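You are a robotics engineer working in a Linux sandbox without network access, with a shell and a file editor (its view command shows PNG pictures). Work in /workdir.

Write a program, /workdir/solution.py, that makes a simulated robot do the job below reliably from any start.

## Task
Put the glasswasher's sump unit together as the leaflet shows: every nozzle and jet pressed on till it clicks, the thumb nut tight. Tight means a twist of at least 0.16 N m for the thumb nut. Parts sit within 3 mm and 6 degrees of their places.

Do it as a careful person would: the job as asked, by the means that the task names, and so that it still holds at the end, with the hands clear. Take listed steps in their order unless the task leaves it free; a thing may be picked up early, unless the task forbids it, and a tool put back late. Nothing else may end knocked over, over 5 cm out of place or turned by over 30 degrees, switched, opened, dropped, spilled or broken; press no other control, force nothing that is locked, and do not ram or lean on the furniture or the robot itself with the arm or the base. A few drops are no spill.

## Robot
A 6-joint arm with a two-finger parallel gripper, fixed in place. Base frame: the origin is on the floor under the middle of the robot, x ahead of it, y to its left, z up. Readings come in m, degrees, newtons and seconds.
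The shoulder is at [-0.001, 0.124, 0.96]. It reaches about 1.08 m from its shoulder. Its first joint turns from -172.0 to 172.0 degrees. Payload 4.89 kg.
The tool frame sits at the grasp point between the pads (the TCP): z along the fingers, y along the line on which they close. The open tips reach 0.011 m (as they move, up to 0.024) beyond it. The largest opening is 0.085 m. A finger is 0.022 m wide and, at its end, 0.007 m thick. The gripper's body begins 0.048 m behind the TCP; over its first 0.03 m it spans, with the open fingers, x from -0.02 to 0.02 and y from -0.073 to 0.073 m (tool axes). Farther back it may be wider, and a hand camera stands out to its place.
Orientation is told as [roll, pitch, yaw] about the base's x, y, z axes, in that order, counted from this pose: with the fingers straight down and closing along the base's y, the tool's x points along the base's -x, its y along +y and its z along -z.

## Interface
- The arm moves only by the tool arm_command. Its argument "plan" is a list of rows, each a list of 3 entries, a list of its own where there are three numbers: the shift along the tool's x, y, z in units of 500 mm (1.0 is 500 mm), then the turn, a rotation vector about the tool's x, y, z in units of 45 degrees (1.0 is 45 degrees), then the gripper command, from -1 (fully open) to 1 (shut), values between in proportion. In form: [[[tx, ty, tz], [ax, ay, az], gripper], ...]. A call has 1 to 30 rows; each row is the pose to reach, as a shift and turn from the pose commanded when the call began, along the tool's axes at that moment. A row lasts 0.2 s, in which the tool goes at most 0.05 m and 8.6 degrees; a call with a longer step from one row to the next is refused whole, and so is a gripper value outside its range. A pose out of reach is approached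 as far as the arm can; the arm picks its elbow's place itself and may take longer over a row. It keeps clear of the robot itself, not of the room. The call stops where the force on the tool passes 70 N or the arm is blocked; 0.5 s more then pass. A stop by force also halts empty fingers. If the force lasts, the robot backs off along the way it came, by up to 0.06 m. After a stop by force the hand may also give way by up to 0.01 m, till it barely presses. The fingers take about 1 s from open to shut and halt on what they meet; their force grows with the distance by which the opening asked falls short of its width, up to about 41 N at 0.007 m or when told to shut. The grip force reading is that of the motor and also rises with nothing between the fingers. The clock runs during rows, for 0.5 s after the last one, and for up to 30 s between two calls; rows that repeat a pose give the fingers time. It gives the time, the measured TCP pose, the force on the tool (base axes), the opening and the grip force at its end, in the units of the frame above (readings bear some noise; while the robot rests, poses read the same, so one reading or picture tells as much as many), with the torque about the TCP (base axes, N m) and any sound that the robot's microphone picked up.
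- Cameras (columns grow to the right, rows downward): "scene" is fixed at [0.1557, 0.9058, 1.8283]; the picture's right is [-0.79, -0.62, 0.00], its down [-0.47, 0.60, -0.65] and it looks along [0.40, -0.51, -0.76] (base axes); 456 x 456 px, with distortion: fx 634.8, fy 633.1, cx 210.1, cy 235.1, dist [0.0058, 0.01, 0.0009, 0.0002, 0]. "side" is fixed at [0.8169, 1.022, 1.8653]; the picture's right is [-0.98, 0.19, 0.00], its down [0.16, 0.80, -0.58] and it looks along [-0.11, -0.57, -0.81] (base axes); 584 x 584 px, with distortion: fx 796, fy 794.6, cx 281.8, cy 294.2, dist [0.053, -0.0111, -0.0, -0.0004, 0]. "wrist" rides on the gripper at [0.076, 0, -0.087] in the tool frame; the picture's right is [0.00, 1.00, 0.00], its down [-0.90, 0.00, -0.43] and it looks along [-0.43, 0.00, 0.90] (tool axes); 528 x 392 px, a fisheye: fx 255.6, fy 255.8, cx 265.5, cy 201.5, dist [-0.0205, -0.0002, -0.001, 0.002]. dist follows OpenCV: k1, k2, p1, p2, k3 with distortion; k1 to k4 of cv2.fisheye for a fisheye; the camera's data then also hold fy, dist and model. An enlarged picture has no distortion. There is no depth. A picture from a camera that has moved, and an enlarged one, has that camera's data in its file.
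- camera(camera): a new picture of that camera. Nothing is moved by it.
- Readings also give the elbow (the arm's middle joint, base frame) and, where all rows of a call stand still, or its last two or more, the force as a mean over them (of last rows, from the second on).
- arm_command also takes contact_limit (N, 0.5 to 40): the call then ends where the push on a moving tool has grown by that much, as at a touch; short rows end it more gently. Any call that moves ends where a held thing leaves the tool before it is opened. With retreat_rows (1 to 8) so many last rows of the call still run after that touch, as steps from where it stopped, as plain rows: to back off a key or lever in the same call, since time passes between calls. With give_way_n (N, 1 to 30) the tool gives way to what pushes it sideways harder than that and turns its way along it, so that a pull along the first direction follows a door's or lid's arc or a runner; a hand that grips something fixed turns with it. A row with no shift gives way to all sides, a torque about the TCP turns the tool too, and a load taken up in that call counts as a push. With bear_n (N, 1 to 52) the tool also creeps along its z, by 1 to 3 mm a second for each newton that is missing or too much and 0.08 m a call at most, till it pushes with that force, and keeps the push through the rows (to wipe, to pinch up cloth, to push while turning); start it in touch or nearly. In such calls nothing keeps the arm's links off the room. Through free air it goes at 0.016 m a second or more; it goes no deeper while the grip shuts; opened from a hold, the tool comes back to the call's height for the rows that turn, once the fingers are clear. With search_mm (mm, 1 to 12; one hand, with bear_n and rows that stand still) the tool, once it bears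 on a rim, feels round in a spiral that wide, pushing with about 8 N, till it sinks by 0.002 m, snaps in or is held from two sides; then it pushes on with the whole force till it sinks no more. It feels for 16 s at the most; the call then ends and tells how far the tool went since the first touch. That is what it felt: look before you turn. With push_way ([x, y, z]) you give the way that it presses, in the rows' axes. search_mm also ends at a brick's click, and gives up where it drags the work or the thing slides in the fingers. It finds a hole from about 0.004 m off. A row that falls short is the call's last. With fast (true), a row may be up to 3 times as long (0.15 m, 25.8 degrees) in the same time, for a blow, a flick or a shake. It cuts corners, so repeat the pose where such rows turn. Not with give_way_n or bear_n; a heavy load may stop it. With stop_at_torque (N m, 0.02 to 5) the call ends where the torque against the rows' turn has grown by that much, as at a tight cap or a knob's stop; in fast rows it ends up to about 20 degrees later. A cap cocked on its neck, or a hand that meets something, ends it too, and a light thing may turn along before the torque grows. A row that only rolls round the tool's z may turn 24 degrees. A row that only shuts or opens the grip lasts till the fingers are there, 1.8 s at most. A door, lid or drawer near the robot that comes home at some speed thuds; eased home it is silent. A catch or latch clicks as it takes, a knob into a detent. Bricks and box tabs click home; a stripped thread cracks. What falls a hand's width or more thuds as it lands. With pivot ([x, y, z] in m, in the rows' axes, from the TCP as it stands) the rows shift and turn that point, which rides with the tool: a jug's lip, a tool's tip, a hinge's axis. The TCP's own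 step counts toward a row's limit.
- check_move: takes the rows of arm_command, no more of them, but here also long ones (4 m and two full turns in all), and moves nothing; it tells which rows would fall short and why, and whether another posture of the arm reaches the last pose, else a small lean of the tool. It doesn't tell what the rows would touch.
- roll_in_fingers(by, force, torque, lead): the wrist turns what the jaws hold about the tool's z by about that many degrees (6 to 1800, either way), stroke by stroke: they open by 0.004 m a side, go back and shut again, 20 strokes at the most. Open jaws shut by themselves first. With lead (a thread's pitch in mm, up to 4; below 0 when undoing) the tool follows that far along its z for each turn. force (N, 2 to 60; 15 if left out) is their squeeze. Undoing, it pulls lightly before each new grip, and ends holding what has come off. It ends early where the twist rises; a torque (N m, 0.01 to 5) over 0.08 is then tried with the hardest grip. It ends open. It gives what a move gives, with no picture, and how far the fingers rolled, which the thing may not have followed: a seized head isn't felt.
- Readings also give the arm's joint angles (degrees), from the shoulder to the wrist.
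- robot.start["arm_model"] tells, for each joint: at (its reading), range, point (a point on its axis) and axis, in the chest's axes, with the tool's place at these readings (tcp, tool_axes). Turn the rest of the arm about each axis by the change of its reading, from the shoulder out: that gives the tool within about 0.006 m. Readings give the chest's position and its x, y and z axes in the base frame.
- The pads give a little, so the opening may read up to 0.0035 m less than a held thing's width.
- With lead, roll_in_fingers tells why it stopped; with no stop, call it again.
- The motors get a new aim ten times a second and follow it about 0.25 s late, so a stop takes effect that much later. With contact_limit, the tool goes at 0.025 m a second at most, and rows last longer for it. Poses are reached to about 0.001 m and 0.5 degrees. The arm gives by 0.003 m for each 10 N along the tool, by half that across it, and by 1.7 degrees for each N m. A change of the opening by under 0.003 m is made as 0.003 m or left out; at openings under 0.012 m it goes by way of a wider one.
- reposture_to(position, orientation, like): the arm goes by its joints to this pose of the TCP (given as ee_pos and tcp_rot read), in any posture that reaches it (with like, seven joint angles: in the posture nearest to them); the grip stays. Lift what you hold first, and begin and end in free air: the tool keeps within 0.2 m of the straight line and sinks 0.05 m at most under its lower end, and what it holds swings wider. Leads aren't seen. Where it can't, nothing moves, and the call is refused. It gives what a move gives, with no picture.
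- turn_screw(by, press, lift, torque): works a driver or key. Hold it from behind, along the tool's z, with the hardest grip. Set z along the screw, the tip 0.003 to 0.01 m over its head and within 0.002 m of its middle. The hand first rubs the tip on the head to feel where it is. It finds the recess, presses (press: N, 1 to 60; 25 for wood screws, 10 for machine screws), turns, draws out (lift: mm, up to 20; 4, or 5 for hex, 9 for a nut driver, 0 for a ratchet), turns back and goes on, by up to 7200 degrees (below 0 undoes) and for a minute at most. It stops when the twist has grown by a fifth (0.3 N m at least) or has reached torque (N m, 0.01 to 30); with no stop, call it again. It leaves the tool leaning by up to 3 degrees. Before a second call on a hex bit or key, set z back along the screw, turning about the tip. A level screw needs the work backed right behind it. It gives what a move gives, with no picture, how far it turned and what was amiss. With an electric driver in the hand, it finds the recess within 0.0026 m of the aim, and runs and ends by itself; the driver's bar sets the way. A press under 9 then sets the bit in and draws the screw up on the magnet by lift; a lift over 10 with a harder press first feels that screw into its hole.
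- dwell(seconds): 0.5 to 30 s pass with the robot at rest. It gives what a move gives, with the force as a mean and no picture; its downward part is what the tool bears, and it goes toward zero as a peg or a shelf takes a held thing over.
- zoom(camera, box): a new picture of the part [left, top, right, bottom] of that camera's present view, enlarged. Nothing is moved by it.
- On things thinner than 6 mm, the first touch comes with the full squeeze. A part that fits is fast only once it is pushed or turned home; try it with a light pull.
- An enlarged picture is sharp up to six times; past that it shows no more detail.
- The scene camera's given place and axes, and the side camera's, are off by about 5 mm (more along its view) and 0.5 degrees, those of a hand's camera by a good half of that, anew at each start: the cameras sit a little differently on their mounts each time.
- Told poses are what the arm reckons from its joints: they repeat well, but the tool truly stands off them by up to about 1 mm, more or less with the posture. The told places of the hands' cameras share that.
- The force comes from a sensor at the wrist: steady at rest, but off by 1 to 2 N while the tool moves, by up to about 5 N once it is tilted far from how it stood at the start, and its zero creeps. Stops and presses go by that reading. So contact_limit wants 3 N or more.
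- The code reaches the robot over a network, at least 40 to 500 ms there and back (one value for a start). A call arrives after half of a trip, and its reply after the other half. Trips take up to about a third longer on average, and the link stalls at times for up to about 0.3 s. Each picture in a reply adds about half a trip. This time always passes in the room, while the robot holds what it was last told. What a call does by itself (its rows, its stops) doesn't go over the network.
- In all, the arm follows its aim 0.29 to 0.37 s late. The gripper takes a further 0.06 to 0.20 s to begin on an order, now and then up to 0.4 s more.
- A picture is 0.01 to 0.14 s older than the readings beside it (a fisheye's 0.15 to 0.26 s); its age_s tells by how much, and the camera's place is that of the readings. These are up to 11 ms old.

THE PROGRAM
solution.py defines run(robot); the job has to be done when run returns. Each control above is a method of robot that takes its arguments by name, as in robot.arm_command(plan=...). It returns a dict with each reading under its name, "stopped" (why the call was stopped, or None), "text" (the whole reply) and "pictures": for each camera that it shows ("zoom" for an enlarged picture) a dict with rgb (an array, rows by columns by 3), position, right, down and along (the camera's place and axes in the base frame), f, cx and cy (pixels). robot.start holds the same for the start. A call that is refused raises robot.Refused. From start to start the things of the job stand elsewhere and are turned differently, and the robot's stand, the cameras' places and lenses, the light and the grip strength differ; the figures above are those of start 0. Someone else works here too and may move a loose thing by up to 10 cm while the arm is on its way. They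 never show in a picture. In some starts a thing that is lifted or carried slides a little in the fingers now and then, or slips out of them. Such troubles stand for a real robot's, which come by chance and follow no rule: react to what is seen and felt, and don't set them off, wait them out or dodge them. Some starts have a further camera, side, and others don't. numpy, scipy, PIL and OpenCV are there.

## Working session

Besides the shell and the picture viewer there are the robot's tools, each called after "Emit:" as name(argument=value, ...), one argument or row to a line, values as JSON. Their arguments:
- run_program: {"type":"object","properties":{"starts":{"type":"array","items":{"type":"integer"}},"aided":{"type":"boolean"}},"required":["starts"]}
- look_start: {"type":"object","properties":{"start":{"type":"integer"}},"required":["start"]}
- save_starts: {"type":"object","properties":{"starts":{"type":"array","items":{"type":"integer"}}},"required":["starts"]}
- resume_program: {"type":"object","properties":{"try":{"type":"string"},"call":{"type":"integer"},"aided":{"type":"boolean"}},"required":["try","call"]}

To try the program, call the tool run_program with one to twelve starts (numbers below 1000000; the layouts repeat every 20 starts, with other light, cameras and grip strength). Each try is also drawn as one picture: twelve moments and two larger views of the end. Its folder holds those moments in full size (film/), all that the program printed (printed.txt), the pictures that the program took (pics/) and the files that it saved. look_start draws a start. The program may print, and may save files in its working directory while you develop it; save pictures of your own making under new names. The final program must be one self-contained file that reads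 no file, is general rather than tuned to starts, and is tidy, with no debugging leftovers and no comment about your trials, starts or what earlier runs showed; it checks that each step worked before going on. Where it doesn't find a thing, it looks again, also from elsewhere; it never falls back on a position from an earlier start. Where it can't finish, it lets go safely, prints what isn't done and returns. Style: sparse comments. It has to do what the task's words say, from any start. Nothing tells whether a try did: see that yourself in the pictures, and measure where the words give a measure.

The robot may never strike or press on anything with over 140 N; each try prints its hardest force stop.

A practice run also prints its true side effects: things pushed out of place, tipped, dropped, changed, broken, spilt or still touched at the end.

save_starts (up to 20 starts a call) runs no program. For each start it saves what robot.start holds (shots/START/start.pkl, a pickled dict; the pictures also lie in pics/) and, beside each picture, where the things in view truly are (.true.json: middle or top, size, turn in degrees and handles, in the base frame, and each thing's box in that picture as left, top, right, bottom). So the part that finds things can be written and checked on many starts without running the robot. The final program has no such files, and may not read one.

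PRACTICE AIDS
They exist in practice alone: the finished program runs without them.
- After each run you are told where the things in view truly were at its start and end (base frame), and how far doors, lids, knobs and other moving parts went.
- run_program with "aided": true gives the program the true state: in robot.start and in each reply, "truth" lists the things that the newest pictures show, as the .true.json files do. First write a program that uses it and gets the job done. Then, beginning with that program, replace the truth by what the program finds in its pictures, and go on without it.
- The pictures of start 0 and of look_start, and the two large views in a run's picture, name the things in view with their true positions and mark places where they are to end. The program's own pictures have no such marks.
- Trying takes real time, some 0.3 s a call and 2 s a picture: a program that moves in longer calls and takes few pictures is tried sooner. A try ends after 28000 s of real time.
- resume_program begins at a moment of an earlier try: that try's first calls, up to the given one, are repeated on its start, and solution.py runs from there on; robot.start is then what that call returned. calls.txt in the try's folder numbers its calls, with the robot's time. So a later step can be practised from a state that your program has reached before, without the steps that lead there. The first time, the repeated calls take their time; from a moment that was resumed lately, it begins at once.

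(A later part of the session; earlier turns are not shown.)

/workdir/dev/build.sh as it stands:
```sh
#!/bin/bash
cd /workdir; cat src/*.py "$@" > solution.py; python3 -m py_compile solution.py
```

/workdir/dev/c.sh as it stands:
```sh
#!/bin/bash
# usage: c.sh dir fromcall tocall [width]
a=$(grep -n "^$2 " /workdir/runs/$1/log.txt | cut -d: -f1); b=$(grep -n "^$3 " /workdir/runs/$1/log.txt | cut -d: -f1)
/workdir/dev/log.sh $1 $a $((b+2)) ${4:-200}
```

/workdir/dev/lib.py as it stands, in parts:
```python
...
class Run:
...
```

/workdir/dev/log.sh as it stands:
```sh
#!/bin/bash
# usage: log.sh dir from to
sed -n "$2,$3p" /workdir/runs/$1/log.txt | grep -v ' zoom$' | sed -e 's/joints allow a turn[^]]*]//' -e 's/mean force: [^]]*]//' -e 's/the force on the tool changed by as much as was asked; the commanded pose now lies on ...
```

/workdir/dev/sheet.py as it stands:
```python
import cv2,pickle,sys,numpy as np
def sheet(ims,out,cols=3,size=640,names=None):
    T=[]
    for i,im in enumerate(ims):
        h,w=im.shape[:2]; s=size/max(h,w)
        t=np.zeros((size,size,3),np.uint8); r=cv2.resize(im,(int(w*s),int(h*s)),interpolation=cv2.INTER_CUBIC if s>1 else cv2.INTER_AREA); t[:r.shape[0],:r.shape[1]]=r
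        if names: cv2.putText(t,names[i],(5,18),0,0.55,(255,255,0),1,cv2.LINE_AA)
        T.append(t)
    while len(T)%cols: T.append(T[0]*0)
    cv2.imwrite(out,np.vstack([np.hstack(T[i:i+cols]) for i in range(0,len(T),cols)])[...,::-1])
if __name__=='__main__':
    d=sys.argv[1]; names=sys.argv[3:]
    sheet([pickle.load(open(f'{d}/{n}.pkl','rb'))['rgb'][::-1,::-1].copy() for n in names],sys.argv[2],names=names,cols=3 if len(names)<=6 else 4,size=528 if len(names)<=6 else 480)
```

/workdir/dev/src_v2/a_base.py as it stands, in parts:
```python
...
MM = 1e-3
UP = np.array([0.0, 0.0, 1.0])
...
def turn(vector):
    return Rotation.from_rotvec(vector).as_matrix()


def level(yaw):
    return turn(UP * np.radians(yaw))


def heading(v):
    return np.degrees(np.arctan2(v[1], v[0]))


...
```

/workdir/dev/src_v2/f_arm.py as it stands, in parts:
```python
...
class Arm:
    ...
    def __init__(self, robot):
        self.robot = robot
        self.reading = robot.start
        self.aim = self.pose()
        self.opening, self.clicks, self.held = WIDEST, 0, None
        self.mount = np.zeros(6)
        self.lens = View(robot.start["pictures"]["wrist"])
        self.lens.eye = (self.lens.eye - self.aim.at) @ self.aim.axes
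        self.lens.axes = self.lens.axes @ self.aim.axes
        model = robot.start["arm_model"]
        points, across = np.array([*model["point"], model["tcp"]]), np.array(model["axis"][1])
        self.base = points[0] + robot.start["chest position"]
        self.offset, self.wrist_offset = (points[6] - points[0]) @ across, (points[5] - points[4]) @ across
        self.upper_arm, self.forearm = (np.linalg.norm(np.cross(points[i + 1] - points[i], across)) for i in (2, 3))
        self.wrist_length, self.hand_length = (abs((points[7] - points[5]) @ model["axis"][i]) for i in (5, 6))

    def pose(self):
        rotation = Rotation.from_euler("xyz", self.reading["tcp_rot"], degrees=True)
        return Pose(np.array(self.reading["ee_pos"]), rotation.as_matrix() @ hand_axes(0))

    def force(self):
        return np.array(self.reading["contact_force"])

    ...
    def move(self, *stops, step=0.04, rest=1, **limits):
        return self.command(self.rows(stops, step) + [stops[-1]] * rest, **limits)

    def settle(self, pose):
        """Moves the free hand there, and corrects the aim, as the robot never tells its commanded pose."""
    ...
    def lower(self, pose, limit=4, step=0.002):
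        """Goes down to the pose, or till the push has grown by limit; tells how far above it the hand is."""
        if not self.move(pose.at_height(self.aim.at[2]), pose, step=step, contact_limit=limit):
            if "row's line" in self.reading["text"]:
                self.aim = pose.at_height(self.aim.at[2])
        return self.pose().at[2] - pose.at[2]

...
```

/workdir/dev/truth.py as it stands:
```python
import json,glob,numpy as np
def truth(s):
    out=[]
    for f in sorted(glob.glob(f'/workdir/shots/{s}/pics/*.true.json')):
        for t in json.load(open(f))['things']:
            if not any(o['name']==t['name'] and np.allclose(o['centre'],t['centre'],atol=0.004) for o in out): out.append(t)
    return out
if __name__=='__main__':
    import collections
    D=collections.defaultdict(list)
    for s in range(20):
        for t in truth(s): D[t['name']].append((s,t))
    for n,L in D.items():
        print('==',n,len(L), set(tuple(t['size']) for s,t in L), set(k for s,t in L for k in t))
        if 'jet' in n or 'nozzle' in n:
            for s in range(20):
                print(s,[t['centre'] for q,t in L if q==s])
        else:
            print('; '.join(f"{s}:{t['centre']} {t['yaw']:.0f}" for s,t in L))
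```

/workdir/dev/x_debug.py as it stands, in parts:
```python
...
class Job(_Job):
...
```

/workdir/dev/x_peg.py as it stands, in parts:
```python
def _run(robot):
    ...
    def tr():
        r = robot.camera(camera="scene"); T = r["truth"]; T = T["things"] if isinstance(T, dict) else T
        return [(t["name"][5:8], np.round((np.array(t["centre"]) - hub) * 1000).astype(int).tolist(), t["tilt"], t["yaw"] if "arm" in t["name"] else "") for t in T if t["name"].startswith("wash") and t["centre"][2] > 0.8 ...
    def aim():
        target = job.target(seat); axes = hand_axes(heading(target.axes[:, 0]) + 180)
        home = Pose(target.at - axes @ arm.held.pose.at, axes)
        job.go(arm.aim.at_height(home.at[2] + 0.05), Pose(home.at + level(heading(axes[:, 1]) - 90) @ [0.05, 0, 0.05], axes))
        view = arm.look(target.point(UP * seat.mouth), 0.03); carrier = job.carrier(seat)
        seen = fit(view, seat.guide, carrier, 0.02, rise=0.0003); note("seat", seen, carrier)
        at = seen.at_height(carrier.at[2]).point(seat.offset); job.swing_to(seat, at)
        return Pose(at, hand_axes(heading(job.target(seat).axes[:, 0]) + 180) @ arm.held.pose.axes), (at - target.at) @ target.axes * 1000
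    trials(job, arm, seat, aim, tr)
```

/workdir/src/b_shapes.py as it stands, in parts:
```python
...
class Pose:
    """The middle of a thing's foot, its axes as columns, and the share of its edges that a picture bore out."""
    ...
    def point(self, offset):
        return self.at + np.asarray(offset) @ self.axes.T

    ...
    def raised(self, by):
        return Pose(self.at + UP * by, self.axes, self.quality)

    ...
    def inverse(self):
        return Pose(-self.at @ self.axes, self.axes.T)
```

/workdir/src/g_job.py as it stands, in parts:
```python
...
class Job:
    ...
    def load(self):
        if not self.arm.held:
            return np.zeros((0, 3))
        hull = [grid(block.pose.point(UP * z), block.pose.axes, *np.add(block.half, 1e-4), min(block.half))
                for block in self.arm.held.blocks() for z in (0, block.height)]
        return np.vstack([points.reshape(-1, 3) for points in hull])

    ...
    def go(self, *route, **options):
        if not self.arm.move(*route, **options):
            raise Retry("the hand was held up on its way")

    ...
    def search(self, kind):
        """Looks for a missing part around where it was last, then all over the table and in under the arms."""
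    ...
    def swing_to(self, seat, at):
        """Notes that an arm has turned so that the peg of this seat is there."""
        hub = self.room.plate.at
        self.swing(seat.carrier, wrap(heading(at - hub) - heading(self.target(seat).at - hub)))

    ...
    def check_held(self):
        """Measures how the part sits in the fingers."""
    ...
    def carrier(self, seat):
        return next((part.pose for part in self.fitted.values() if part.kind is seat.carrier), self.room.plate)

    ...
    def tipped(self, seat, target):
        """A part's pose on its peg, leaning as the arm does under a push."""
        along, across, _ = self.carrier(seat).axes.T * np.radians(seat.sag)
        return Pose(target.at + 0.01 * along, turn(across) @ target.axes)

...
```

Emit:
resume_program(
  try="031_start66",
  call=178,
  aided=true,
)

```text
start 66: the program crashed; ended at 317 s after 0 calls; force stops 0; side effects: arms wash0 is still touched; picture: runs/032_start66/film.png
truly, at the start (base frame, m): sump plate middle [0.621, 0.151, 0.799], turned -90.0 degrees; fine filter middle [0.725, -0.094, 0.744], turned -90.0 degrees; scrap strainer middle [0.862, -0.217, 0.74], turned -150.0 degrees; overflow pipe middle [0.719, -0.232, 0.751], turned -90.0 degrees; bearing ring middle [0.712, 0.358, 0.736], turned -90.0 degrees; wash arm middle [0.627, 0.492, 0.739], turned 180.0 degrees; spacer bush middle [0.786, 0.293, 0.728], turned -17.0 degrees; rinse arm middle [0.627, 0.424, 0.737], turned 180.0 degrees; bearing ring middle [0.637, 0.358, 0.736], turned -90.0 degrees; wash nozzle middle [0.587, -0.081, 0.734], turned -90.0 degrees; wash nozzle middle [0.44, 0.103, 0.728], turned -95.0 degrees; wash nozzle middle [0.75, -0.314, 0.728], turned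 11.0 degrees; wash nozzle middle [0.433, 0.054, 0.728], turned -163.0 degrees; rinse jet middle [0.49, -0.308, 0.728], turned -54.0 degrees; rinse jet middle [0.487, -0.212, 0.734], turned -15.0 degrees; rinse jet middle [0.488, -0.154, 0.734], turned -164.0 degrees
truly, at the end (base frame, m): sump plate middle [0.621, 0.151, 0.799], turned -90.0 degrees; fine filter middle [0.572, 0.237, 0.76], turned -40.0 degrees; scrap strainer middle [0.572, 0.237, 0.774], turned -149.0 degrees; overflow pipe middle [0.572, 0.066, 0.767], turned -89.0 degrees; bearing ring middle [0.712, 0.358, 0.736], turned -90.0 degrees; wash arm middle [0.621, 0.151, 0.813], turned 90.0 degrees; spacer bush middle [0.786, 0.293, 0.728], turned -17.0 degrees; rinse arm middle [0.627, 0.424, 0.737], turned 180.0 degrees; bearing ring middle [0.621, 0.151, 0.797], turned -90.0 degrees; wash nozzle middle [0.622, -0.013, 0.877], turned -100.0 degrees; wash nozzle middle [0.621, 0.091, 0.826], turned 105.0 degrees; wash nozzle middle [0.75, -0.314, 0.728], turned 11.0 degrees; wash nozzle middle [0.621, 0.211, 0.826], turned -62.0 degrees; rinse jet middle [0.49, -0.308, 0.728], turned -54.0 degrees; rinse jet middle [0.487, -0.212, 0.734], turned -15.0 degrees; rinse jet middle [0.488, -0.154, 0.734], turned -164.0 degrees
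Traceback (most recent call last):
  File "solution.py", line 1804, in run
    _run(_Spy(robot))
    ~~~~^^^^^^^^^^^^^
  File "solution.py", line 1808, in _run
    job = Job(robot); arm = job.arm
  File "solution.py", line 1800, in __init__
    super().__init__(robot); _jobs.append(self)
    ~~~~~~~~~~~~~~~~^^^^^^^
  File "solution.py", line 1021, in __init__
    self.robot, self.arm = robot, Arm(robot)
                                  ~~~^^^^^^^
  File "solution.py", line 886, in __init__
    self.lens = View(robot.start["pictures"]["wrist"])
                     ~~~~~~~~~~~~~~~~~~~~~~~^^^^^^^^^
KeyError: 'wrist'

During handling of the above exception, another exception occurred:

Traceback (most recent call last):
  File "solution.py", line 1806, in run
    note("mount", _jobs[0].arm.mount.tolist(), "cpu", int(time.process_time() - t))
                  ~~~~~^^^
IndexError: list index out of range
```

```bash
cd /workdir && head -c 1500 dev/x_probe.py; python3 - <<'EOF'
import pickle
s=pickle.load(open('/workdir/shots/6/start.pkl','rb'))
import numpy as np
m={k:(np.array(v).tolist() if not isinstance(v,str) else v) for k,v in s['arm_model'].items()}
src=open('/workdir/dev/x_peg.py').read()
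src=src.replace("    job = Job(robot); arm","    robot.start['pictures']['wrist'] = robot.camera(camera='wrist')['pictures']['wrist']\n    robot.start['arm_model'] = {k: np.array(v) for k, v in %r.items()}\n    job = Job(robot); arm"%m)
open('/workdir/dev/x_peg.py','w').write(src)
EOF
dev/build.sh dev/x_debug.py dev/x_peg.py dev/x_e.py
```

```text
LEAFLET = LEAFLET[3:9]
_find = Job.find_room
def _probe(self):
    _find(self); arm=self.arm
    if abs(self.room.plate.at[0]-0.704)>0.01: return
    tray=min(self.room.trays,key=lambda t:t.pose.at[1])
    k=int(np.argmax(tray.half)); d=tray.pose.axes[:,k]*np.sign(-tray.pose.axes[0,k]); edge=tray.pose.at+d*tray.half[k]+[0,0.05,0]
    edge=edge-d*tray.outside(edge); arm.opening=0; out=[]
    for o in (-22,-19,-17,-15,-13,-10,0,8,10,12,14):
        p=Pose(edge+d*o*MM+UP*tip_reach(0),hand_axes(heading(-d)))
        self.travel(p.raised(0.022)); h=arm.lower(p.raised(-0.002),3)-0.002
        out.append((round(float(tray.outside(arm.pose().at))*1000,1),round(float(h)*1000,1))); arm.move(p.raised(0.022))
    print(out)
Job.find_room=_probe
```

Emit:
resume_program(
  try="031_start66",
  call=178,
  aided=true,
)

```text
start 66: the program ran to its end; ended at 474 s after 135 calls; force stops 0; side effects: arms wash0 is still touched; picture: runs/033_start66/film.png
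truly, at the start (base frame, m): sump plate middle [0.621, 0.151, 0.799], turned -90.0 degrees; fine filter middle [0.725, -0.094, 0.744], turned -90.0 degrees; scrap strainer middle [0.862, -0.217, 0.74], turned -150.0 degrees; overflow pipe middle [0.719, -0.232, 0.751], turned -90.0 degrees; bearing ring middle [0.712, 0.358, 0.736], turned -90.0 degrees; wash arm middle [0.627, 0.492, 0.739], turned 180.0 degrees; spacer bush middle [0.786, 0.293, 0.728], turned -17.0 degrees; rinse arm middle [0.627, 0.424, 0.737], turned 180.0 degrees; bearing ring middle [0.637, 0.358, 0.736], turned -90.0 degrees; wash nozzle middle [0.587, -0.081, 0.734], turned -90.0 degrees; wash nozzle middle [0.44, 0.103, 0.728], turned -95.0 degrees; wash nozzle middle [0.75, -0.314, 0.728], turned 11.0 degrees; wash nozzle middle [0.433, 0.054, 0.728], turned -163.0 degrees; rinse jet middle [0.49, -0.308, 0.728], turned -54.0 degrees; rinse jet middle [0.487, -0.212, 0.734], turned -15.0 degrees; rinse jet middle [0.488, -0.154, 0.734], turned -164.0 degrees
truly, at the end (base frame, m): sump plate middle [0.621, 0.151, 0.799], turned -90.0 degrees; fine filter middle [0.572, 0.237, 0.76], turned -40.0 degrees; scrap strainer middle [0.572, 0.237, 0.774], turned -149.0 degrees; overflow pipe middle [0.572, 0.066, 0.767], turned -89.0 degrees; bearing ring middle [0.712, 0.358, 0.736], turned -90.0 degrees; wash arm middle [0.621, 0.152, 0.813], turned 87.0 degrees; spacer bush middle [0.786, 0.293, 0.728], turned -17.0 degrees; rinse arm middle [0.627, 0.424, 0.737], turned 180.0 degrees; wash nozzle middle [0.611, -0.014, 0.877], turned -110.0 degrees; wash nozzle middle [0.617, 0.092, 0.826], turned 102.0 degrees; wash nozzle middle [0.75, -0.314, 0.728], turned 11.0 degrees; wash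 nozzle middle [0.625, 0.212, 0.826], turned -66.0 degrees; rinse jet middle [0.49, -0.308, 0.728], turned -54.0 degrees; rinse jet middle [0.487, -0.212, 0.734], turned -15.0 degrees; rinse jet middle [0.488, -0.154, 0.734], turned -164.0 degrees; rinse jet middle [0.62, -0.306, 0.728], turned -101.0 degrees
m', [0, 1, 12], 0, 90.0), ('noz', [0, -115, 35], 3, ''), ('noz', [0, -59, 25], 0, ''), ('noz', [1, 61, 25], 1, '')]
7.5 [('arm', [0, 1, 12], 0, 90.0), ('noz', [0, -115, 33], 3, ''), ('noz', [0, -59, 25], 1, ''), ('noz', [1, 61, 25], 1, '')]
6.0 [('arm', [0, 1, 12], 1, 90.0), ('noz', [0, -115, 32], 3, ''), ('noz', [0, -60, 25], 1, ''), ('noz', [1, 61, 26], 0, '')]
4.5 [('arm', [0, 1, 12], 2, 90.0), ('noz', [0, -115, 30], 3, ''), ('noz', [0, -60, 24], 2, ''), ('noz', [1, 60, 27], 1, '')]
3.0 [('arm', [0, 1, 12], 2, 90.0), ('noz', [0, -115, 29], 3, ''), ('noz', [0, -60, 23], 3, ''), ('noz', [1, 60, 28], 2, '')]
1.5 [('arm', [0, 0, 13], 3, 90.0), ('noz', [0, -115, 27], 3, ''), ('noz', [0, -60, 22], 4, ''), ('noz', [1, 60, 29], 3, '')]
0.0 [('arm', [0, 0, 13], 4, 90.0), ('noz', [0, -115, 27], 3, ''), ('noz', [0, -60, 22], 4, ''), ('noz', [0, 59, 30], 3, '')]
-1.5 [('arm', [0, 0, 13], 4, 90.0), ('noz', [0, -115, 26], 3, ''), ('noz', [0, -60, 22], 4, ''), ('noz', [0, 59, 30], 3, '')]
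1 0 0 s -0.1@4 -2.5@11 [ 0.9 -0.5] [('arm', [0, 0, 13], 4, 90.0), ('noz', [1, -116, 23], 3, ''), ('noz', [0, -60, 21], 5, '')]   swung [0.8, 0.2, 0.0]
2 -1 0 c 2.0@1 -1.3@6 [ 0.7 -0.3] [('arm', [0, 0, 13], 4, 90.0), ('noz', [0, -114, 25], 8, ''), ('noz', [0, -60, 22], 4, '')]   swung [0.4, -0.4, 0.0]
3 1 0 c 0.4@2 -2.3@8 [0.8 1.7] [('arm', [0, 0, 13], 4, 90.0), ('noz', [1, -114, 24], 6, ''), ('noz', [1, -60, 21], 5, '')]   swung [-1.2, -0.6, 0.0]
4 2 0 c 0.6@2 -0.4@12 [ 1.2 -0.2] [('arm', [0, 0, 13], 4, 90.0), ('noz', [2, -119, 26], 5, ''), ('noz', [1, -60, 21], 5, '')]   swung [0.9, -0.1, 0.0]
5 -2 0 c 0.3@1 -2.4@8 [ 1.1 -0.9] [('arm', [0, 0, 13], 4, 91.0), ('noz', [2, -114, 24], 11, ''), ('noz', [1, -60, 21], 5, '')]   swung [-0.0, -0.0, 0.0]
6 1 1 c 1.7@1 0.2@12 [ 1.2 -0.4] [('arm', [0, 0, 13], 4, 91.0), ('noz', [3, -117, 27], 11, ''), ('noz', [1, -60, 21], 5, '')]   swung [0.7, -0.5, 0.0]
7 1 -1 c 0.7@2 -2.5@8 [0.9 1.4] [('arm', [0, 0, 13], 4, 90.0), ('noz', [1, -114, 24], 7, ''), ('noz', [1, -60, 21], 4, '')]   swung [-0.7, 0.6, 0.0]
8 1 2 c 0.5@2 -0.9@12 [1.1 0.8] [('arm', [0, 0, 13], 4, 91.0), ('noz', [4, -116, 26], 5, ''), ('noz', [1, -60, 21], 5, '')]   swung [0.3, -0.8, 0.0]
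9 1 -2 c 0.5@2 -1.2@12 [1.4 0.2] [('arm', [0, 0, 13], 4, 87.0), ('noz', [1, -116, 26], 3, ''), ('noz', [-3, -60, 21], 5, '')]   swung [0.9, 8.7, 0.0]
10 3 0 c 0.5@3 -1.0@13 [ 1.8 -0.2] [('arm', [0, 0, 13], 4, 87.0), ('noz', [-6, -118, 25], 3, ''), ('noz', [-3, -60, 21], 5, '')]   swung [0.7, -0.6, 0.0]
```

```bash
cd /workdir && head -3 runs/033_start66/printed.txt | cut -c1-220; cd dev; python3 - <<'EOF'
from lib import *
r=Run('033_start66')
prev={}
cs=[]
for i,l in enumerate(r.L):
    if re.match(r'\d+ zoom$',l) and r.L[i+1].endswith('camera') and float(re.search(r'F \[.*?, .*?, (.*?)\]',r.L[i-1])[1])>5: cs.append(int(l.split()[0]))
print(cs, len(r.files))
sheet([cv2.imread(r.files[c])[...,::-1].copy() for c in cs],'a.png',6,260,[str(i) for i in range(len(cs))])
EOF
```

```text
   swung [0.1, 0.6, 0.0]
0 0 0 c -0.3@3 -2.9@13 [ 0.3 -0.6] [('arm', [0, 0, 13], 4, 90.0), ('noz', [0, -116, 23], 4, ''), ('noz', [0, -61, 21], 5, '')]   swung [0.5, -0.0, 0.0]
9.0 [('arm', [0, 1, 12], 0, 90.0), ('noz', [0, -115, 35], 3, ''), ('noz', [0, -59, 25], 0, ''), ('noz', [1, 61, 25], 1, '')]
[9, 41, 50, 59, 70, 81, 90, 101, 110, 121, 131] 51
```

View /workdir/dev/a.png

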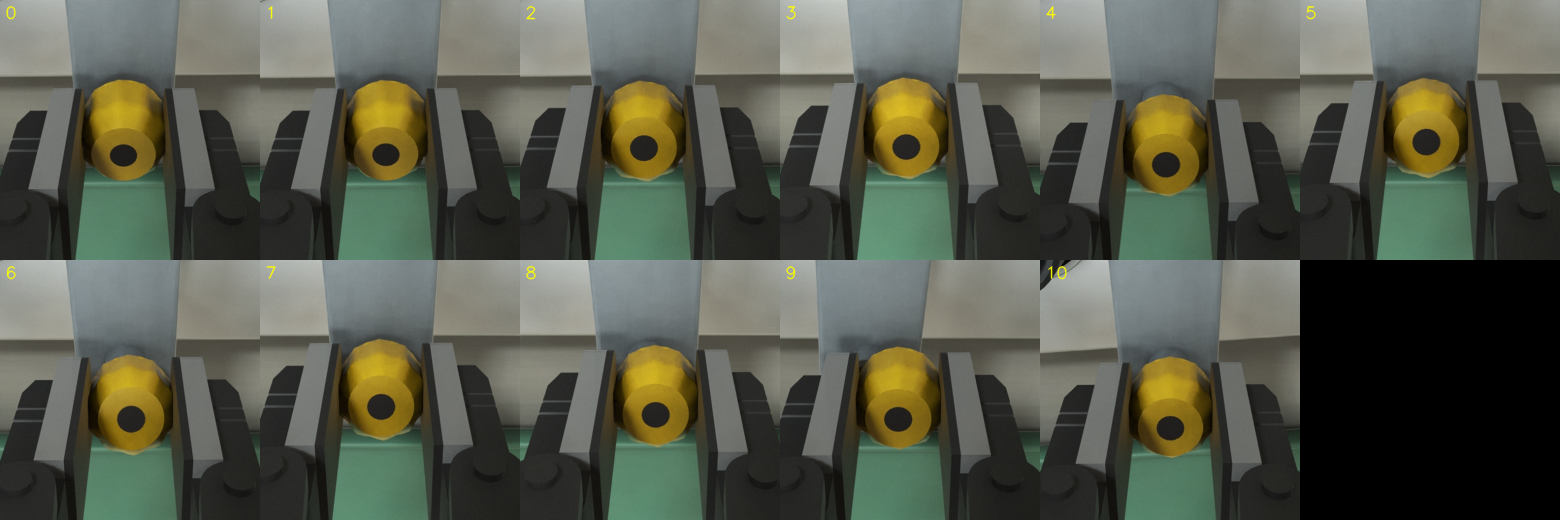

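```bash
cd /workdir && dev/c.sh 033_start66 5 8 150; cat > dev/x_e.py <<'EOF'
MOUNT=[0.0019541048529011134, 0.0013120133956383902, 0.0003323331538537095, 0.004877947867009357, -0.005566391159424183, -0.0024820729690080328]
HELD=[0.3,-0.1,26.8]; HUB=[621.3,151.2,801.1]
def trials(job, arm, seat, aim, tr):
    def st():
        t = tr(); return f"noz{t[1][1]}t{t[1][2]} peg{(t[2][1][0] - t[3][1][0]) * 0.96 + t[0][1][0]:.0f}"
    print("at first", st())
    job.go(arm.aim.raised(0.014), step=0.002)
    for k, (rad, lat, step) in enumerate([(r, l, s) for s in (0.0015, 0.0005) for r in (0, -1) for l in (-1.6, -0.8, 0, 0.8, 1.6)]):
        target, d = aim(); print(" swung", d.round(1)[1])
        out = -job.carrier(seat).axes[:, 0]
        job.go((target @ arm.held.pose.inverse()).raised(0.026)); job.check_held(); grip = arm.held.pose.inverse()
        target.axes = level(heading(target.axes[:, 0]))
        home = Pose(target.at + (rad * out + lat * np.cross(UP, out)) * MM, job.tipped(seat, target).axes) @ grip
        arm.settle(home.raised(0.013)); a = st()
        arm.lower(home.raised(-0.0015), 4, step); b = st(); e = ((arm.pose().at - home.at) * 1000).round(1)[:2]
        arm.move(Pose(arm.aim.at - 0.006 * np.array([0.1, 0, 1]), arm.aim.axes), step=0.004)
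        print(k, rad, lat, a, "|", b, e, "|", f"{(arm.pose().at[2] - home.at[2]) * 1000:.1f}@{arm.force()[2]:.0f}", st()[-5:], end="")
        job.go(home.raised(0.014), step=0.002)
    print(" swung", aim()[1].round(1)[1])
EOF
sed -i 's/return Pose(at, hand_axes(heading(job.target(seat).axes\[:, 0\]) + 180) @ arm.held.pose.axes)/return Pose(at, level(heading(job.target(seat).axes[:, 0]) + 180))/' dev/x_peg.py
dev/build.sh dev/x_debug.py dev/x_peg.py dev/x_e.py
```

```text
5 mv 3 t=321 [621.5 33.2 859.0] [0.0 4.2 -90.6] F [0.2 0.2 0.7] M [-0.03 0.0 -0.01] w=19.6 | 
6 mv 2 t=322 [621.3 33.7 859.0] [-0.1 4.5 -90.3] F [0.3 0.5 0.5] M [-0.07 0.03 -0.02] w=19.6 | 
7 mv 12 lim=4 t=326 [620.6 33.4 845.5] [-0.1 4.4 -90.3] F [0.3 -0.3 2.9] M [-0.05 0.03 0.0] w=19.6 | 
8 mv 3 t=327 [621.1 33.3 842.9] [0.1 4.3 -90.3] F [-0.7 -2.2 12.6] M [-0.04 0.01 0.01] w=19.6 | 
10 camera
```

Emit:
resume_program(
  try="031_start66",
  call=183,
  aided=true,
)

```text
start 66: the program ran to its end; ended at 649 s after 237 calls; force stops 0; side effects: arms wash0 is still touched; picture: runs/034_start66/film.png
truly, at the start (base frame, m): sump plate middle [0.621, 0.151, 0.799], turned -90.0 degrees; fine filter middle [0.725, -0.094, 0.744], turned -90.0 degrees; scrap strainer middle [0.862, -0.217, 0.74], turned -150.0 degrees; overflow pipe middle [0.719, -0.232, 0.751], turned -90.0 degrees; bearing ring middle [0.712, 0.358, 0.736], turned -90.0 degrees; wash arm middle [0.627, 0.492, 0.739], turned 180.0 degrees; spacer bush middle [0.786, 0.293, 0.728], turned -17.0 degrees; rinse arm middle [0.627, 0.424, 0.737], turned 180.0 degrees; bearing ring middle [0.637, 0.358, 0.736], turned -90.0 degrees; wash nozzle middle [0.587, -0.081, 0.734], turned -90.0 degrees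; wash nozzle middle [0.44, 0.103, 0.728], turned -95.0 degrees; wash nozzle middle [0.75, -0.314, 0.728], turned 11.0 degrees; wash nozzle middle [0.433, 0.054, 0.728], turned -163.0 degrees; rinse jet middle [0.49, -0.308, 0.728], turned -54.0 degrees; rinse jet middle [0.487, -0.212, 0.734], turned -15.0 degrees; rinse jet middle [0.488, -0.154, 0.734], turned -164.0 degrees
truly, at the end (base frame, m): sump plate middle [0.621, 0.151, 0.799], turned -90.0 degrees; fine filter middle [0.572, 0.237, 0.76], turned -40.0 degrees; scrap strainer middle [0.572, 0.237, 0.774], turned -149.0 degrees; overflow pipe middle [0.572, 0.066, 0.767], turned -89.0 degrees; bearing ring middle [0.712, 0.358, 0.736], turned -90.0 degrees; wash arm middle [0.621, 0.152, 0.813], turned 121.0 degrees; spacer bush middle [0.786, 0.293, 0.728], turned -17.0 degrees; rinse arm middle [0.627, 0.424, 0.737], turned 180.0 degrees; wash nozzle middle [0.543, 0.009, 0.876], turned -134.0 degrees; wash nozzle middle [0.652, 0.1, 0.826], turned 136.0 degrees; wash nozzle middle [0.75, -0.314, 0.728], turned 11.0 degrees; wash nozzle middle [0.591, 0.203, 0.826], turned -32.0 degrees; rinse jet middle [0.487, -0.212, 0.734], turned -15.0 degrees; rinse jet middle [0.488, -0.154, 0.734], turned -164.0 degrees; rinse jet middle [0.62, -0.306, 0.728], turned -101.0 degrees; thumb nut middle [0.652, -0.156, 0.736], turned -90.0 degrees
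at first noz[0, -115, 27]t5 peg8
 swung -7.1
0 0 -1.6 noz[6, -114, 39]t4 peg7 | noz[5, -114, 26]t4 peg1 [-0.5 -0.3] | -1.5@12  peg1 swung 6.3
1 0 -0.8 noz[0, -114, 39]t4 peg1 | noz[1, -115, 26]t4 peg-2 [ 0.5 -0.3] | -1.7@15 peg-2 swung 2.9
2 0 0 noz[-2, -114, 39]t5 peg-2 | noz[-2, -115, 26]t2 peg-2 [ 0.2 -0.7] | -3.0@11 peg-2 swung 0.3
3 0 0.8 noz[-1, -115, 39]t5 peg-2 | noz[-1, -115, 25]t4 peg-18 [ 0.5 -0.2] | -2.5@13 eg-18 swung 16.8
4 0 1.6 noz[-18, -113, 38]t4 peg-20 | noz[-17, -113, 27]t4 peg-10 [0.6 0.2] | -0.2@12 eg-10 swung -10.3
5 -1 -1.6 noz[-10, -114, 39]t4 peg-10 | noz[-10, -114, 27]t4 peg-18 [ 0.2 -0.1] | -0.2@11 eg-18 swung 8.9
6 -1 -0.8 noz[-19, -113, 38]t4 peg-18 | noz[-18, -114, 26]t1 peg-19 [ 0.1 -1.1] | -2.1@11 eg-19 swung 1.1
7 -1 0 noz[-19, -113, 39]t4 peg-19 | noz[-19, -114, 27]t4 peg-19 [-0. -1.] | -1.6@9 eg-19 swung -0.5
8 -1 0.8 noz[-17, -113, 39]t4 peg-19 | noz[-17, -113, 26]t2 peg-7 [ 0.2 -0.5] | -1.7@16 peg-7 swung -11.7
9 -1 1.6 noz[-5, -114, 39]t4 peg-7 | noz[-5, -114, 25]t4 peg59 [ 0.3 -0.7] | -7.5@1 peg59 swung -6.0
10 0 -1.6 noz[-3, -125, 39]t5 peg59 | noz[-3, -124, 24]t5 peg59 [-0.2 -0. ] | -7.9@1 peg59 swung 19.4
11 0 -0.8 noz[-21, -124, 39]t5 peg59 | noz[-22, -123, 24]t5 peg59 [-0.   0.2] | -8.1@1 peg59 swung 16.6
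12 0 0 noz[-33, -94, 38]t5 peg59 | noz[-33, -94, 24]t4 peg59 [-0.2  0.2] | -8.0@2 peg59 swung 10.7
13 0 0.8 noz[-42, -90, 39]t5 peg59 | noz[-42, -90, 24]t5 peg59 [-0.2 -0.2] | -7.4@2 peg59 swung 3.4
14 0 1.6 noz[-44, -88, 39]t4 peg59 | noz[-44, -88, 24]t4 peg59 [-0.1  0.1] | -7.9@1 peg59 swung -1.3
15 -1 -1.6 noz[-49, -92, 38]t4 peg59 | noz[-48, -91, 24]t4 peg59 [0.1 0.1] | -8.1@2 peg59 swung 1.6
16 -1 -0.8 noz[-46, -87, 39]t4 peg59 | noz[-46, -86, 25]t4 peg59 [0.2 0.2] | -7.3@2 peg59 swung -2.4
17 -1 0 noz[-43, -87, 39]t4 peg59 | noz[-43, -87, 23]t5 peg59 [0.2 0. ] | -8.5@2 peg59 swung 1.9
18 -1 0.8 noz[-44, -88, 38]t4 peg59 | noz[-44, -88, 23]t4 peg59 [-0.1 -0.5] | -7.8@2 peg59 swung 2.6
19 -1 1.6 noz[-46, -88, 39]t4 peg59 | noz[-47, -87, 25]t4 peg59 [-0.   0.2] | -7.7@1 peg59 swung 1.0
```

```bash
cd /workdir && cat > dev/x_e.py <<'EOF'
MOUNT=[0.0019541048529011134, 0.0013120133956383902, 0.0003323331538537095, 0.004877947867009357, -0.005566391159424183, -0.0024820729690080328]
HELD=[0.3,-0.1,26.8]; HUB=[621.3,151.2,801.1]
def trials(job, arm, seat, aim, tr):
    def pegs():
        t = tr(); N = [np.array(x[1], float) for x in t[1:]]
        held = max(N, key=lambda v: np.hypot(*v[:2])); N = sorted([v for v in N if v is not held], key=lambda v: v[1])
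        return held, (N[0] - N[1]) * 0.96
    for name, step, up in (("orig", 0.0015, 0), ("slow", 0.0005, 0), ("25", 0.005, 0), ("75", 0.015, 0), ("upright", 0.0015, 1)):
        print(name, end=": ")
        for rad, lat in [(r, l) for r in (0, -1) for l in (-1.2, -0.6, 0, 0.6, 1.2)] + [(0, -0.6), (0, 0.6)]:
            job.swing_to(seat, np.array(HUB) * MM + pegs()[1] * MM)
            target, d = aim()
            out = -job.carrier(seat).axes[:, 0]
            job.go((target @ arm.held.pose.inverse()).raised(0.026)); job.check_held(); grip = arm.held.pose.inverse()
            home = Pose(target.at + (rad * out + lat * np.cross(UP, out)) * MM, job.tipped(seat, target).axes) @ grip
            first = Pose(target.at + ((rad + 0.6) * out + lat * np.cross(UP, out)) * MM, target.axes) @ grip if up else home
            arm.settle(first.raised(0.013))
            if step < 0.004: arm.lower(first.raised(-0.0015), 4, step)
            else: arm.move(first.raised(-0.0015), step=step)
            h, p = pegs(); off = (p - h) @ np.cross(UP, out)
            arm.move(Pose(home.at - 0.006 * np.array([0.1, 0, 1]), home.axes), step=0.004)
            print(f"[{off:.0f} {(arm.pose().at[2] - home.at[2]) * 1000 + 0.15 * (arm.force()[2] - 12):.1f}]", end=" ")
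            job.go(home.raised(0.014), step=0.002)
        print()
EOF
dev/build.sh dev/x_debug.py dev/x_peg.py dev/x_e.py
```

```text
(no output)
```

Emit:
resume_program(
  try="031_start66",
  call=178,
  aided=true,
)

```text
start 66: the program crashed; ended at 1002 s after 452 calls; force stops 0; side effects: arms wash0 is still touched; picture: runs/035_start66/film.png
truly, at the start (base frame, m): sump plate middle [0.621, 0.151, 0.799], turned -90.0 degrees; fine filter middle [0.725, -0.094, 0.744], turned -90.0 degrees; scrap strainer middle [0.862, -0.217, 0.74], turned -150.0 degrees; overflow pipe middle [0.719, -0.232, 0.751], turned -90.0 degrees; bearing ring middle [0.712, 0.358, 0.736], turned -90.0 degrees; wash arm middle [0.627, 0.492, 0.739], turned 180.0 degrees; spacer bush middle [0.786, 0.293, 0.728], turned -17.0 degrees; rinse arm middle [0.627, 0.424, 0.737], turned 180.0 degrees; bearing ring middle [0.637, 0.358, 0.736], turned -90.0 degrees; wash nozzle middle [0.587, -0.081, 0.734], turned -90.0 degrees; wash nozzle middle [0.44, 0.103, 0.728], turned -95.0 degrees; wash nozzle middle [0.75, -0.314, 0.728], turned 11.0 degrees; wash nozzle middle [0.433, 0.054, 0.728], turned -163.0 degrees; rinse jet middle [0.49, -0.308, 0.728], turned -54.0 degrees; rinse jet middle [0.487, -0.212, 0.734], turned -15.0 degrees; rinse jet middle [0.488, -0.154, 0.734], turned -164.0 degrees
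truly, at the end (base frame, m): sump plate middle [0.621, 0.152, 0.799], turned -90.0 degrees; fine filter middle [0.572, 0.237, 0.76], turned -40.0 degrees; scrap strainer middle [0.572, 0.237, 0.774], turned -149.0 degrees; overflow pipe middle [0.572, 0.066, 0.767], turned -89.0 degrees; bearing ring middle [0.712, 0.358, 0.736], turned -90.0 degrees; wash arm middle [0.621, 0.152, 0.813], turned 120.0 degrees; spacer bush middle [0.786, 0.293, 0.728], turned -17.0 degrees; rinse arm middle [0.627, 0.424, 0.737], turned 180.0 degrees; wash nozzle middle [0.679, 0.053, 0.841], turned -82.0 degrees; wash nozzle middle [0.651, 0.1, 0.826], turned 135.0 degrees; wash nozzle middle [0.75, -0.314, 0.728], turned 11.0 degrees; wash nozzle middle [0.591, 0.204, 0.826], turned -32.0 degrees; rinse jet middle [0.487, -0.212, 0.734], turned -15.0 degrees; rinse jet middle [0.488, -0.154, 0.734], turned -164.0 degrees; rinse jet middle [0.62, -0.306, 0.728], turned -101.0 degrees; thumb nut middle [0.652, -0.156, 0.736], turned -90.0 degrees
orig: [11 -0.9] [31 -8.3] [-0 -2.8] [-2 -3.0] [44 -8.3] [-8 -1.0] [-1 -2.4] [-1 -2.6] [0 -2.9] [5 -0.9] [-1 -1.7] [3 -1.2] 
slow: [-11 -0.3] [-0 -2.6] [-1 -2.0] [6 -0.9] [10 -1.0] [2 -1.1] [-0 -2.7] [-0 -3.0] [-1 0.3] [4 -1.1] [0 -2.8] [-5 -0.9] 
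25: [4 -1.3] [-1 -2.9] [-0 -2.5] [-1 -2.6] [4 -0.8] [-5 -0.8] [-4 -1.3] [-0 -3.1] [-0 -3.3] [-2 -1.0] [-3 -0.5] [-2 -2.5] 
75: [-5 -0.6] [-5 -0.7] [0 -2.6] [4 -0.7] [4 -0.8] [-8 2.4] [0 -2.8] Traceback (most recent call last):
  File "<frozen runpy>", line 203, in _run_module_as_main
  File "<frozen runpy>", line 88, in _run_code
  File "solution.py", line 1804, in run
    _run(_Spy(robot))
    ~~~~^^^^^^^^^^^^^
  File "solution.py", line 1829, in _run
    trials(job, arm, seat, aim, tr)
    ~~~~~~^^^^^^^^^^^^^^^^^^^^^^^^^
  File "solution.py", line 1846, in trials
    arm.settle(first.raised(0.013))
    ~~~~~~~~~~^^^^^^^^^^^^^^^^^^^^^
  File "solution.py", line 968, in settle
    raise Retry("the hand was held up")
<run_path>.Retry: the hand was held up
```

```bash
cd /workdir && cat > dev/x_e.py <<'EOF'
MOUNT=[0.0019541048529011134, 0.0013120133956383902, 0.0003323331538537095, 0.004877947867009357, -0.005566391159424183, -0.0024820729690080328]
HELD=[0.3,-0.1,26.8]; HUB=[621.3,151.2,801.1]
def trials(job, arm, seat, aim, tr):
    def pegs():
        t = tr(); N = [np.array(x[1], float) for x in t[1:]]
        held = max(N, key=lambda v: np.hypot(*v[:2])); N = sorted([v for v in N if v is not held], key=lambda v: v[1])
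        return held, (N[0] - N[1]) * 0.96
    for slant, offset, over, dip in ((16, 2, 0.7, 3), (-14, 2, 0.7, 3), (10, 1.5, 0.7, 2.5), (22, 2, 0.7, 3)):
        print(slant, end=": ")
        for rad, lat in [(0, -2), (0, -1.2), (0, 0), (0, 1.2), (0, 2), (1, -1.2), (1, 1.2), (-1, -1.2), (-1, 1.2)]:
            job.swing_to(seat, np.array(HUB) * MM + pegs()[1] * MM)
            target, d = aim()
            out = -job.carrier(seat).axes[:, 0]; side = np.cross(UP, out)
            job.go((target @ arm.held.pose.inverse()).raised(0.026)); job.check_held(); grip = arm.held.pose.inverse()
            at = target.at + (rad * out + lat * side) * MM
            def P(s, o, z): return Pose(at + (np.sign(slant) * o * out + UP * (8 + z)) * MM, turn(side * np.radians(s)) @ target.axes) @ grip
            home = P(4.5, 0, -8)
            arm.settle(P(slant, offset, 6))
            arm.move(P(slant, offset, -dip), P(slant, offset / 2, -dip), P(slant, 0, -dip), P(slant, -over, -dip), P(slant / 2 + 1, -over / 2, -dip - 1), P(2, 0, -dip - 2), step=0.0015)
            f = arm.force() @ out
            arm.lower(home.raised(-0.0015), 4, 0.0015)
            h, p = pegs(); off = (p - h) @ side
            arm.move(Pose(home.at - 0.006 * np.array([0.1, 0, 1]), home.axes), step=0.004)
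            print(f"[{off:.0f} {(arm.pose().at[2] - home.at[2]) * 1000 + 0.15 * (arm.force()[2] - 12):.1f}]", end=" ")
            job.go(home.raised(0.014), step=0.002)
        print()
EOF
dev/build.sh dev/x_debug.py dev/x_peg.py dev/x_e.py
```

```text
(no output)
```

Emit:
resume_program(
  try="031_start66",
  call=178,
  aided=true,
)

```text
start 66: the program ran to its end; ended at 945 s after 424 calls; force stops 0; side effects: arms wash0 is still touched; picture: runs/036_start66/film.png
truly, at the start (base frame, m): sump plate middle [0.621, 0.151, 0.799], turned -90.0 degrees; fine filter middle [0.725, -0.094, 0.744], turned -90.0 degrees; scrap strainer middle [0.862, -0.217, 0.74], turned -150.0 degrees; overflow pipe middle [0.719, -0.232, 0.751], turned -90.0 degrees; bearing ring middle [0.712, 0.358, 0.736], turned -90.0 degrees; wash arm middle [0.627, 0.492, 0.739], turned 180.0 degrees; spacer bush middle [0.786, 0.293, 0.728], turned -17.0 degrees; rinse arm middle [0.627, 0.424, 0.737], turned 180.0 degrees; bearing ring middle [0.637, 0.358, 0.736], turned -90.0 degrees; wash nozzle middle [0.587, -0.081, 0.734], turned -90.0 degrees; wash nozzle middle [0.44, 0.103, 0.728], turned -95.0 degrees; wash nozzle middle [0.75, -0.314, 0.728], turned 11.0 degrees; wash nozzle middle [0.433, 0.054, 0.728], turned -163.0 degrees; rinse jet middle [0.49, -0.308, 0.728], turned -54.0 degrees; rinse jet middle [0.487, -0.212, 0.734], turned -15.0 degrees; rinse jet middle [0.488, -0.154, 0.734], turned -164.0 degrees
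truly, at the end (base frame, m): sump plate middle [0.622, 0.151, 0.799], turned -90.0 degrees; fine filter middle [0.572, 0.237, 0.76], turned -40.0 degrees; scrap strainer middle [0.573, 0.237, 0.774], turned -149.0 degrees; overflow pipe middle [0.572, 0.066, 0.767], turned -89.0 degrees; bearing ring middle [0.712, 0.358, 0.736], turned -90.0 degrees; wash arm middle [0.621, 0.152, 0.813], turned 156.0 degrees; spacer bush middle [0.786, 0.293, 0.728], turned -17.0 degrees; rinse arm middle [0.627, 0.424, 0.737], turned 180.0 degrees; wash nozzle middle [0.724, 0.101, 0.84], turned -50.0 degrees; wash nozzle middle [0.676, 0.127, 0.826], turned 171.0 degrees; wash nozzle middle [0.75, -0.314, 0.728], turned 11.0 degrees; wash nozzle middle [0.566, 0.176, 0.826], turned 4.0 degrees; rinse jet middle [0.49, -0.308, 0.728], turned -54.0 degrees; rinse jet middle [0.487, -0.212, 0.734], turned -15.0 degrees; rinse jet middle [0.488, -0.154, 0.734], turned -164.0 degrees; rinse jet middle [0.62, -0.306, 0.728], turned -101.0 degrees
16: [-6 -0.4] [-2 -0.3] [-1 -3.0] [9 -1.1] [9 -0.8] [-0 -2.2] [3 -0.3] [5 -0.2] [6 -0.8] 
-14: [-81 -8.4] [-5 -0.8] [-1 -2.2] [-0 -2.8] [-5 -0.2] [-0 -2.2] [-8 -0.3] [-6 1.6] [96 -7.3] 
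10: [-6 -0.7] [-7 -0.9] [4 -0.6] [4 -0.8] [4 -1.0] [-8 -0.8] [-7 -0.5] [-6 -0.5] [4 -0.5] 
22: [5 -0.0] [6 -0.9] [21 -6.5] [-29 -8.1] [7 -0.7] [12 -1.5] [7 -0.3] [21 -6.3] [4 -0.6]
```

```bash
cd /workdir && cat > dev/x_e.py <<'EOF'
MOUNT=[0.0019541048529011134, 0.0013120133956383902, 0.0003323331538537095, 0.004877947867009357, -0.005566391159424183, -0.0024820729690080328]
HELD=[0.3,-0.1,26.8]; HUB=[621.3,151.2,801.1]
def trials(job, arm, seat, aim, tr):
    o = arm.aim
    def go(x, y, z, **k):
        p = Pose(o.at + np.array([x, y, z]) * MM, o.axes); arm.move(p, **k)
        e = (arm.pose().point([0, 0, 0.026]) - p.point([0, 0, 0.026])) * 1000
        return "(" + " ".join(f"{v:.1f}" for v in e) + ")"
    print("still", *[go(0, 0, 0) for _ in range(3)])
    for rep in range(2):
        print("up", go(0, 0, 20, step=0.008), "down1", *[go(0, 0, 20 - z) for z in range(1, 9)])
    print("down1+x.3", *[go(0.3 * z, 0, 12 - z) for z in range(1, 6)], "-x", *[go(1.5 - 0.3 * z, 0, 7 - z) for z in range(1, 6)])
    print("x.3", *[go(0.3 * z, 0, 2) for z in range(1, 7)], "-x", *[go(1.8 - 0.3 * z, 0, 2) for z in range(1, 7)])
    print("y.3", *[go(0, 0.3 * z, 2) for z in range(1, 7)], "-y", *[go(0, 1.8 - 0.3 * z, 2) for z in range(1, 7)])
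    for step in (0.008, 0.0015, 0.0005):
        for rep in range(2):
            print(step, go(0, 0, 30, step=0.02), *[go(0, 0, 30 - 6 * z, step=step) for z in range(1, 6)])
    print("lim", go(0, 0, 30, step=0.02), *[go(0, 0, 30 - 6 * z, step=0.0015, contact_limit=4) for z in range(1, 6)])
EOF
dev/build.sh dev/x_debug.py dev/x_peg.py dev/x_e.py
```

```text
(no output)
```

Emit:
resume_program(
  try="031_start66",
  call=178,
)

```text
start 66: the program ran to its end; ended at 463 s after 98 calls; force stops 0; side effects: arms wash0 is still touched; picture: runs/037_start66/film.png
truly, at the start (base frame, m): sump plate middle [0.621, 0.151, 0.799], turned -90.0 degrees; fine filter middle [0.725, -0.094, 0.744], turned -90.0 degrees; scrap strainer middle [0.862, -0.217, 0.74], turned -150.0 degrees; overflow pipe middle [0.719, -0.232, 0.751], turned -90.0 degrees; bearing ring middle [0.712, 0.358, 0.736], turned -90.0 degrees; wash arm middle [0.627, 0.492, 0.739], turned 180.0 degrees; spacer bush middle [0.786, 0.293, 0.728], turned -17.0 degrees; rinse arm middle [0.627, 0.424, 0.737], turned 180.0 degrees; bearing ring middle [0.637, 0.358, 0.736], turned -90.0 degrees; wash nozzle middle [0.587, -0.081, 0.734], turned -90.0 degrees; wash nozzle middle [0.44, 0.103, 0.728], turned -95.0 degrees; wash nozzle middle [0.75, -0.314, 0.728], turned 11.0 degrees; wash nozzle middle [0.433, 0.054, 0.728], turned -163.0 degrees; rinse jet middle [0.49, -0.308, 0.728], turned -54.0 degrees; rinse jet middle [0.487, -0.212, 0.734], turned -15.0 degrees; rinse jet middle [0.488, -0.154, 0.734], turned -164.0 degrees
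truly, at the end (base frame, m): sump plate middle [0.621, 0.151, 0.799], turned -90.0 degrees; fine filter middle [0.572, 0.237, 0.76], turned -40.0 degrees; scrap strainer middle [0.572, 0.237, 0.774], turned -149.0 degrees; overflow pipe middle [0.572, 0.066, 0.767], turned -89.0 degrees; bearing ring middle [0.712, 0.358, 0.736], turned -90.0 degrees; wash arm middle [0.621, 0.151, 0.813], turned 90.0 degrees; spacer bush middle [0.786, 0.293, 0.728], turned -17.0 degrees; rinse arm middle [0.627, 0.424, 0.737], turned 180.0 degrees; wash nozzle middle [0.622, -0.013, 0.877], turned -101.0 degrees; wash nozzle middle [0.621, 0.091, 0.826], turned 105.0 degrees; wash nozzle middle [0.75, -0.314, 0.728], turned 11.0 degrees; wash nozzle middle [0.621, 0.211, 0.826], turned -62.0 degrees; rinse jet middle [0.49, -0.308, 0.728], turned -54.0 degrees; rinse jet middle [0.487, -0.212, 0.734], turned -15.0 degrees; rinse jet middle [0.488, -0.154, 0.734], turned -164.0 degrees; rinse jet middle [0.62, -0.306, 0.728], turned -101.0 degrees
still (0.1 -0.4 0.1) (0.1 -0.4 0.1) (0.0 -0.4 0.1)
up (-0.2 -0.2 0.5) down1 (0.0 -0.1 0.5) (0.0 -0.3 0.3) (-0.1 -0.3 0.3) (-0.2 -0.4 0.2) (-0.2 0.1 0.4) (0.0 -0.4 0.3) (0.1 -0.3 0.1) (0.0 0.0 0.0)
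up (-0.2 -0.2 0.5) down1 (-0.3 -0.3 0.5) (-0.4 -0.2 0.2) (-0.4 -0.2 0.2) (-0.3 -0.1 0.0) (-0.3 -0.2 0.1) (-0.3 -0.1 0.3) (-0.2 0.0 0.2) (-0.2 -0.1 0.0)
down1+x.3 (0.3 0.2 0.1) (0.5 -0.9 -0.1) (0.3 -0.9 -0.1) (-0.3 -0.9 0.1) (0.3 -0.6 -0.1) -x (0.8 -0.3 0.1) (-0.1 -1.2 -0.3) (0.3 -0.6 -0.2) (0.8 -0.6 -0.2) (-0.1 -0.7 0.2)
x.3 (-0.4 -0.7 0.1) (0.4 -0.3 -0.2) (0.1 -0.4 -0.1) (-0.2 -0.4 -0.1) (0.3 -0.1 0.0) (0.0 -0.2 0.0) -x (0.3 -0.2 0.0) (0.6 -0.2 0.1) (-0.2 -0.4 0.2) (0.1 -0.4 0.1) (0.4 -0.4 0.1) (0.7 -0.4 0.1)
y.3 (0.7 -0.7 0.1) (0.7 -1.0 0.1) (0.6 -0.2 0.2) (0.6 -0.5 0.1) (0.6 -0.8 0.1) (0.3 -0.4 0.0) -y (0.3 -0.1 -0.1) (0.6 -0.5 0.0) (0.6 -0.2 0.1) (0.6 0.1 0.1) (0.6 0.5 0.1) (-0.1 -0.5 0.1)
0.008 (-0.1 -0.7 0.5) (-0.1 -0.6 0.4) (-0.2 -0.6 -0.0) (-0.2 -0.8 -0.1) (0.0 -0.8 -0.1) (0.1 -0.9 0.4)
0.008 (0.1 -0.6 0.2) (0.1 -0.9 -0.1) (0.2 -0.8 -0.2) (0.3 -0.8 0.0) (0.2 -0.9 0.3) (0.1 -0.9 0.1)
0.0015 (0.0 -0.1 0.5) (0.4 -0.3 -0.1) (0.3 -0.4 0.1) (0.3 -0.1 -0.1) (0.3 -0.5 -0.1) (0.5 -0.3 -0.1)
0.0015 (0.3 -0.3 -0.3) (0.4 -0.4 0.1) (0.4 -0.3 -0.3) (0.2 -0.3 0.2) (0.5 -0.4 0.2) (0.5 -0.3 -0.3)
0.0005 (0.2 -0.3 -0.1) (0.5 -0.4 -0.2) (0.3 -0.3 0.4) (0.3 -0.5 0.4) (0.1 -0.3 -0.1) (0.4 -0.4 0.3)
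0.0005 (0.2 -0.2 -0.0) (0.3 -0.5 0.4) (0.4 -0.5 -0.1) (0.1 -0.6 0.6) (0.1 -0.4 0.3) (0.2 -0.5 0.2)
lim (0.0 0.0 0.5) (0.1 0.1 -0.2) (0.1 0.0 0.1) (0.4 -0.1 0.4) (0.2 0.0 -0.1) (0.3 0.1 0.2)
```

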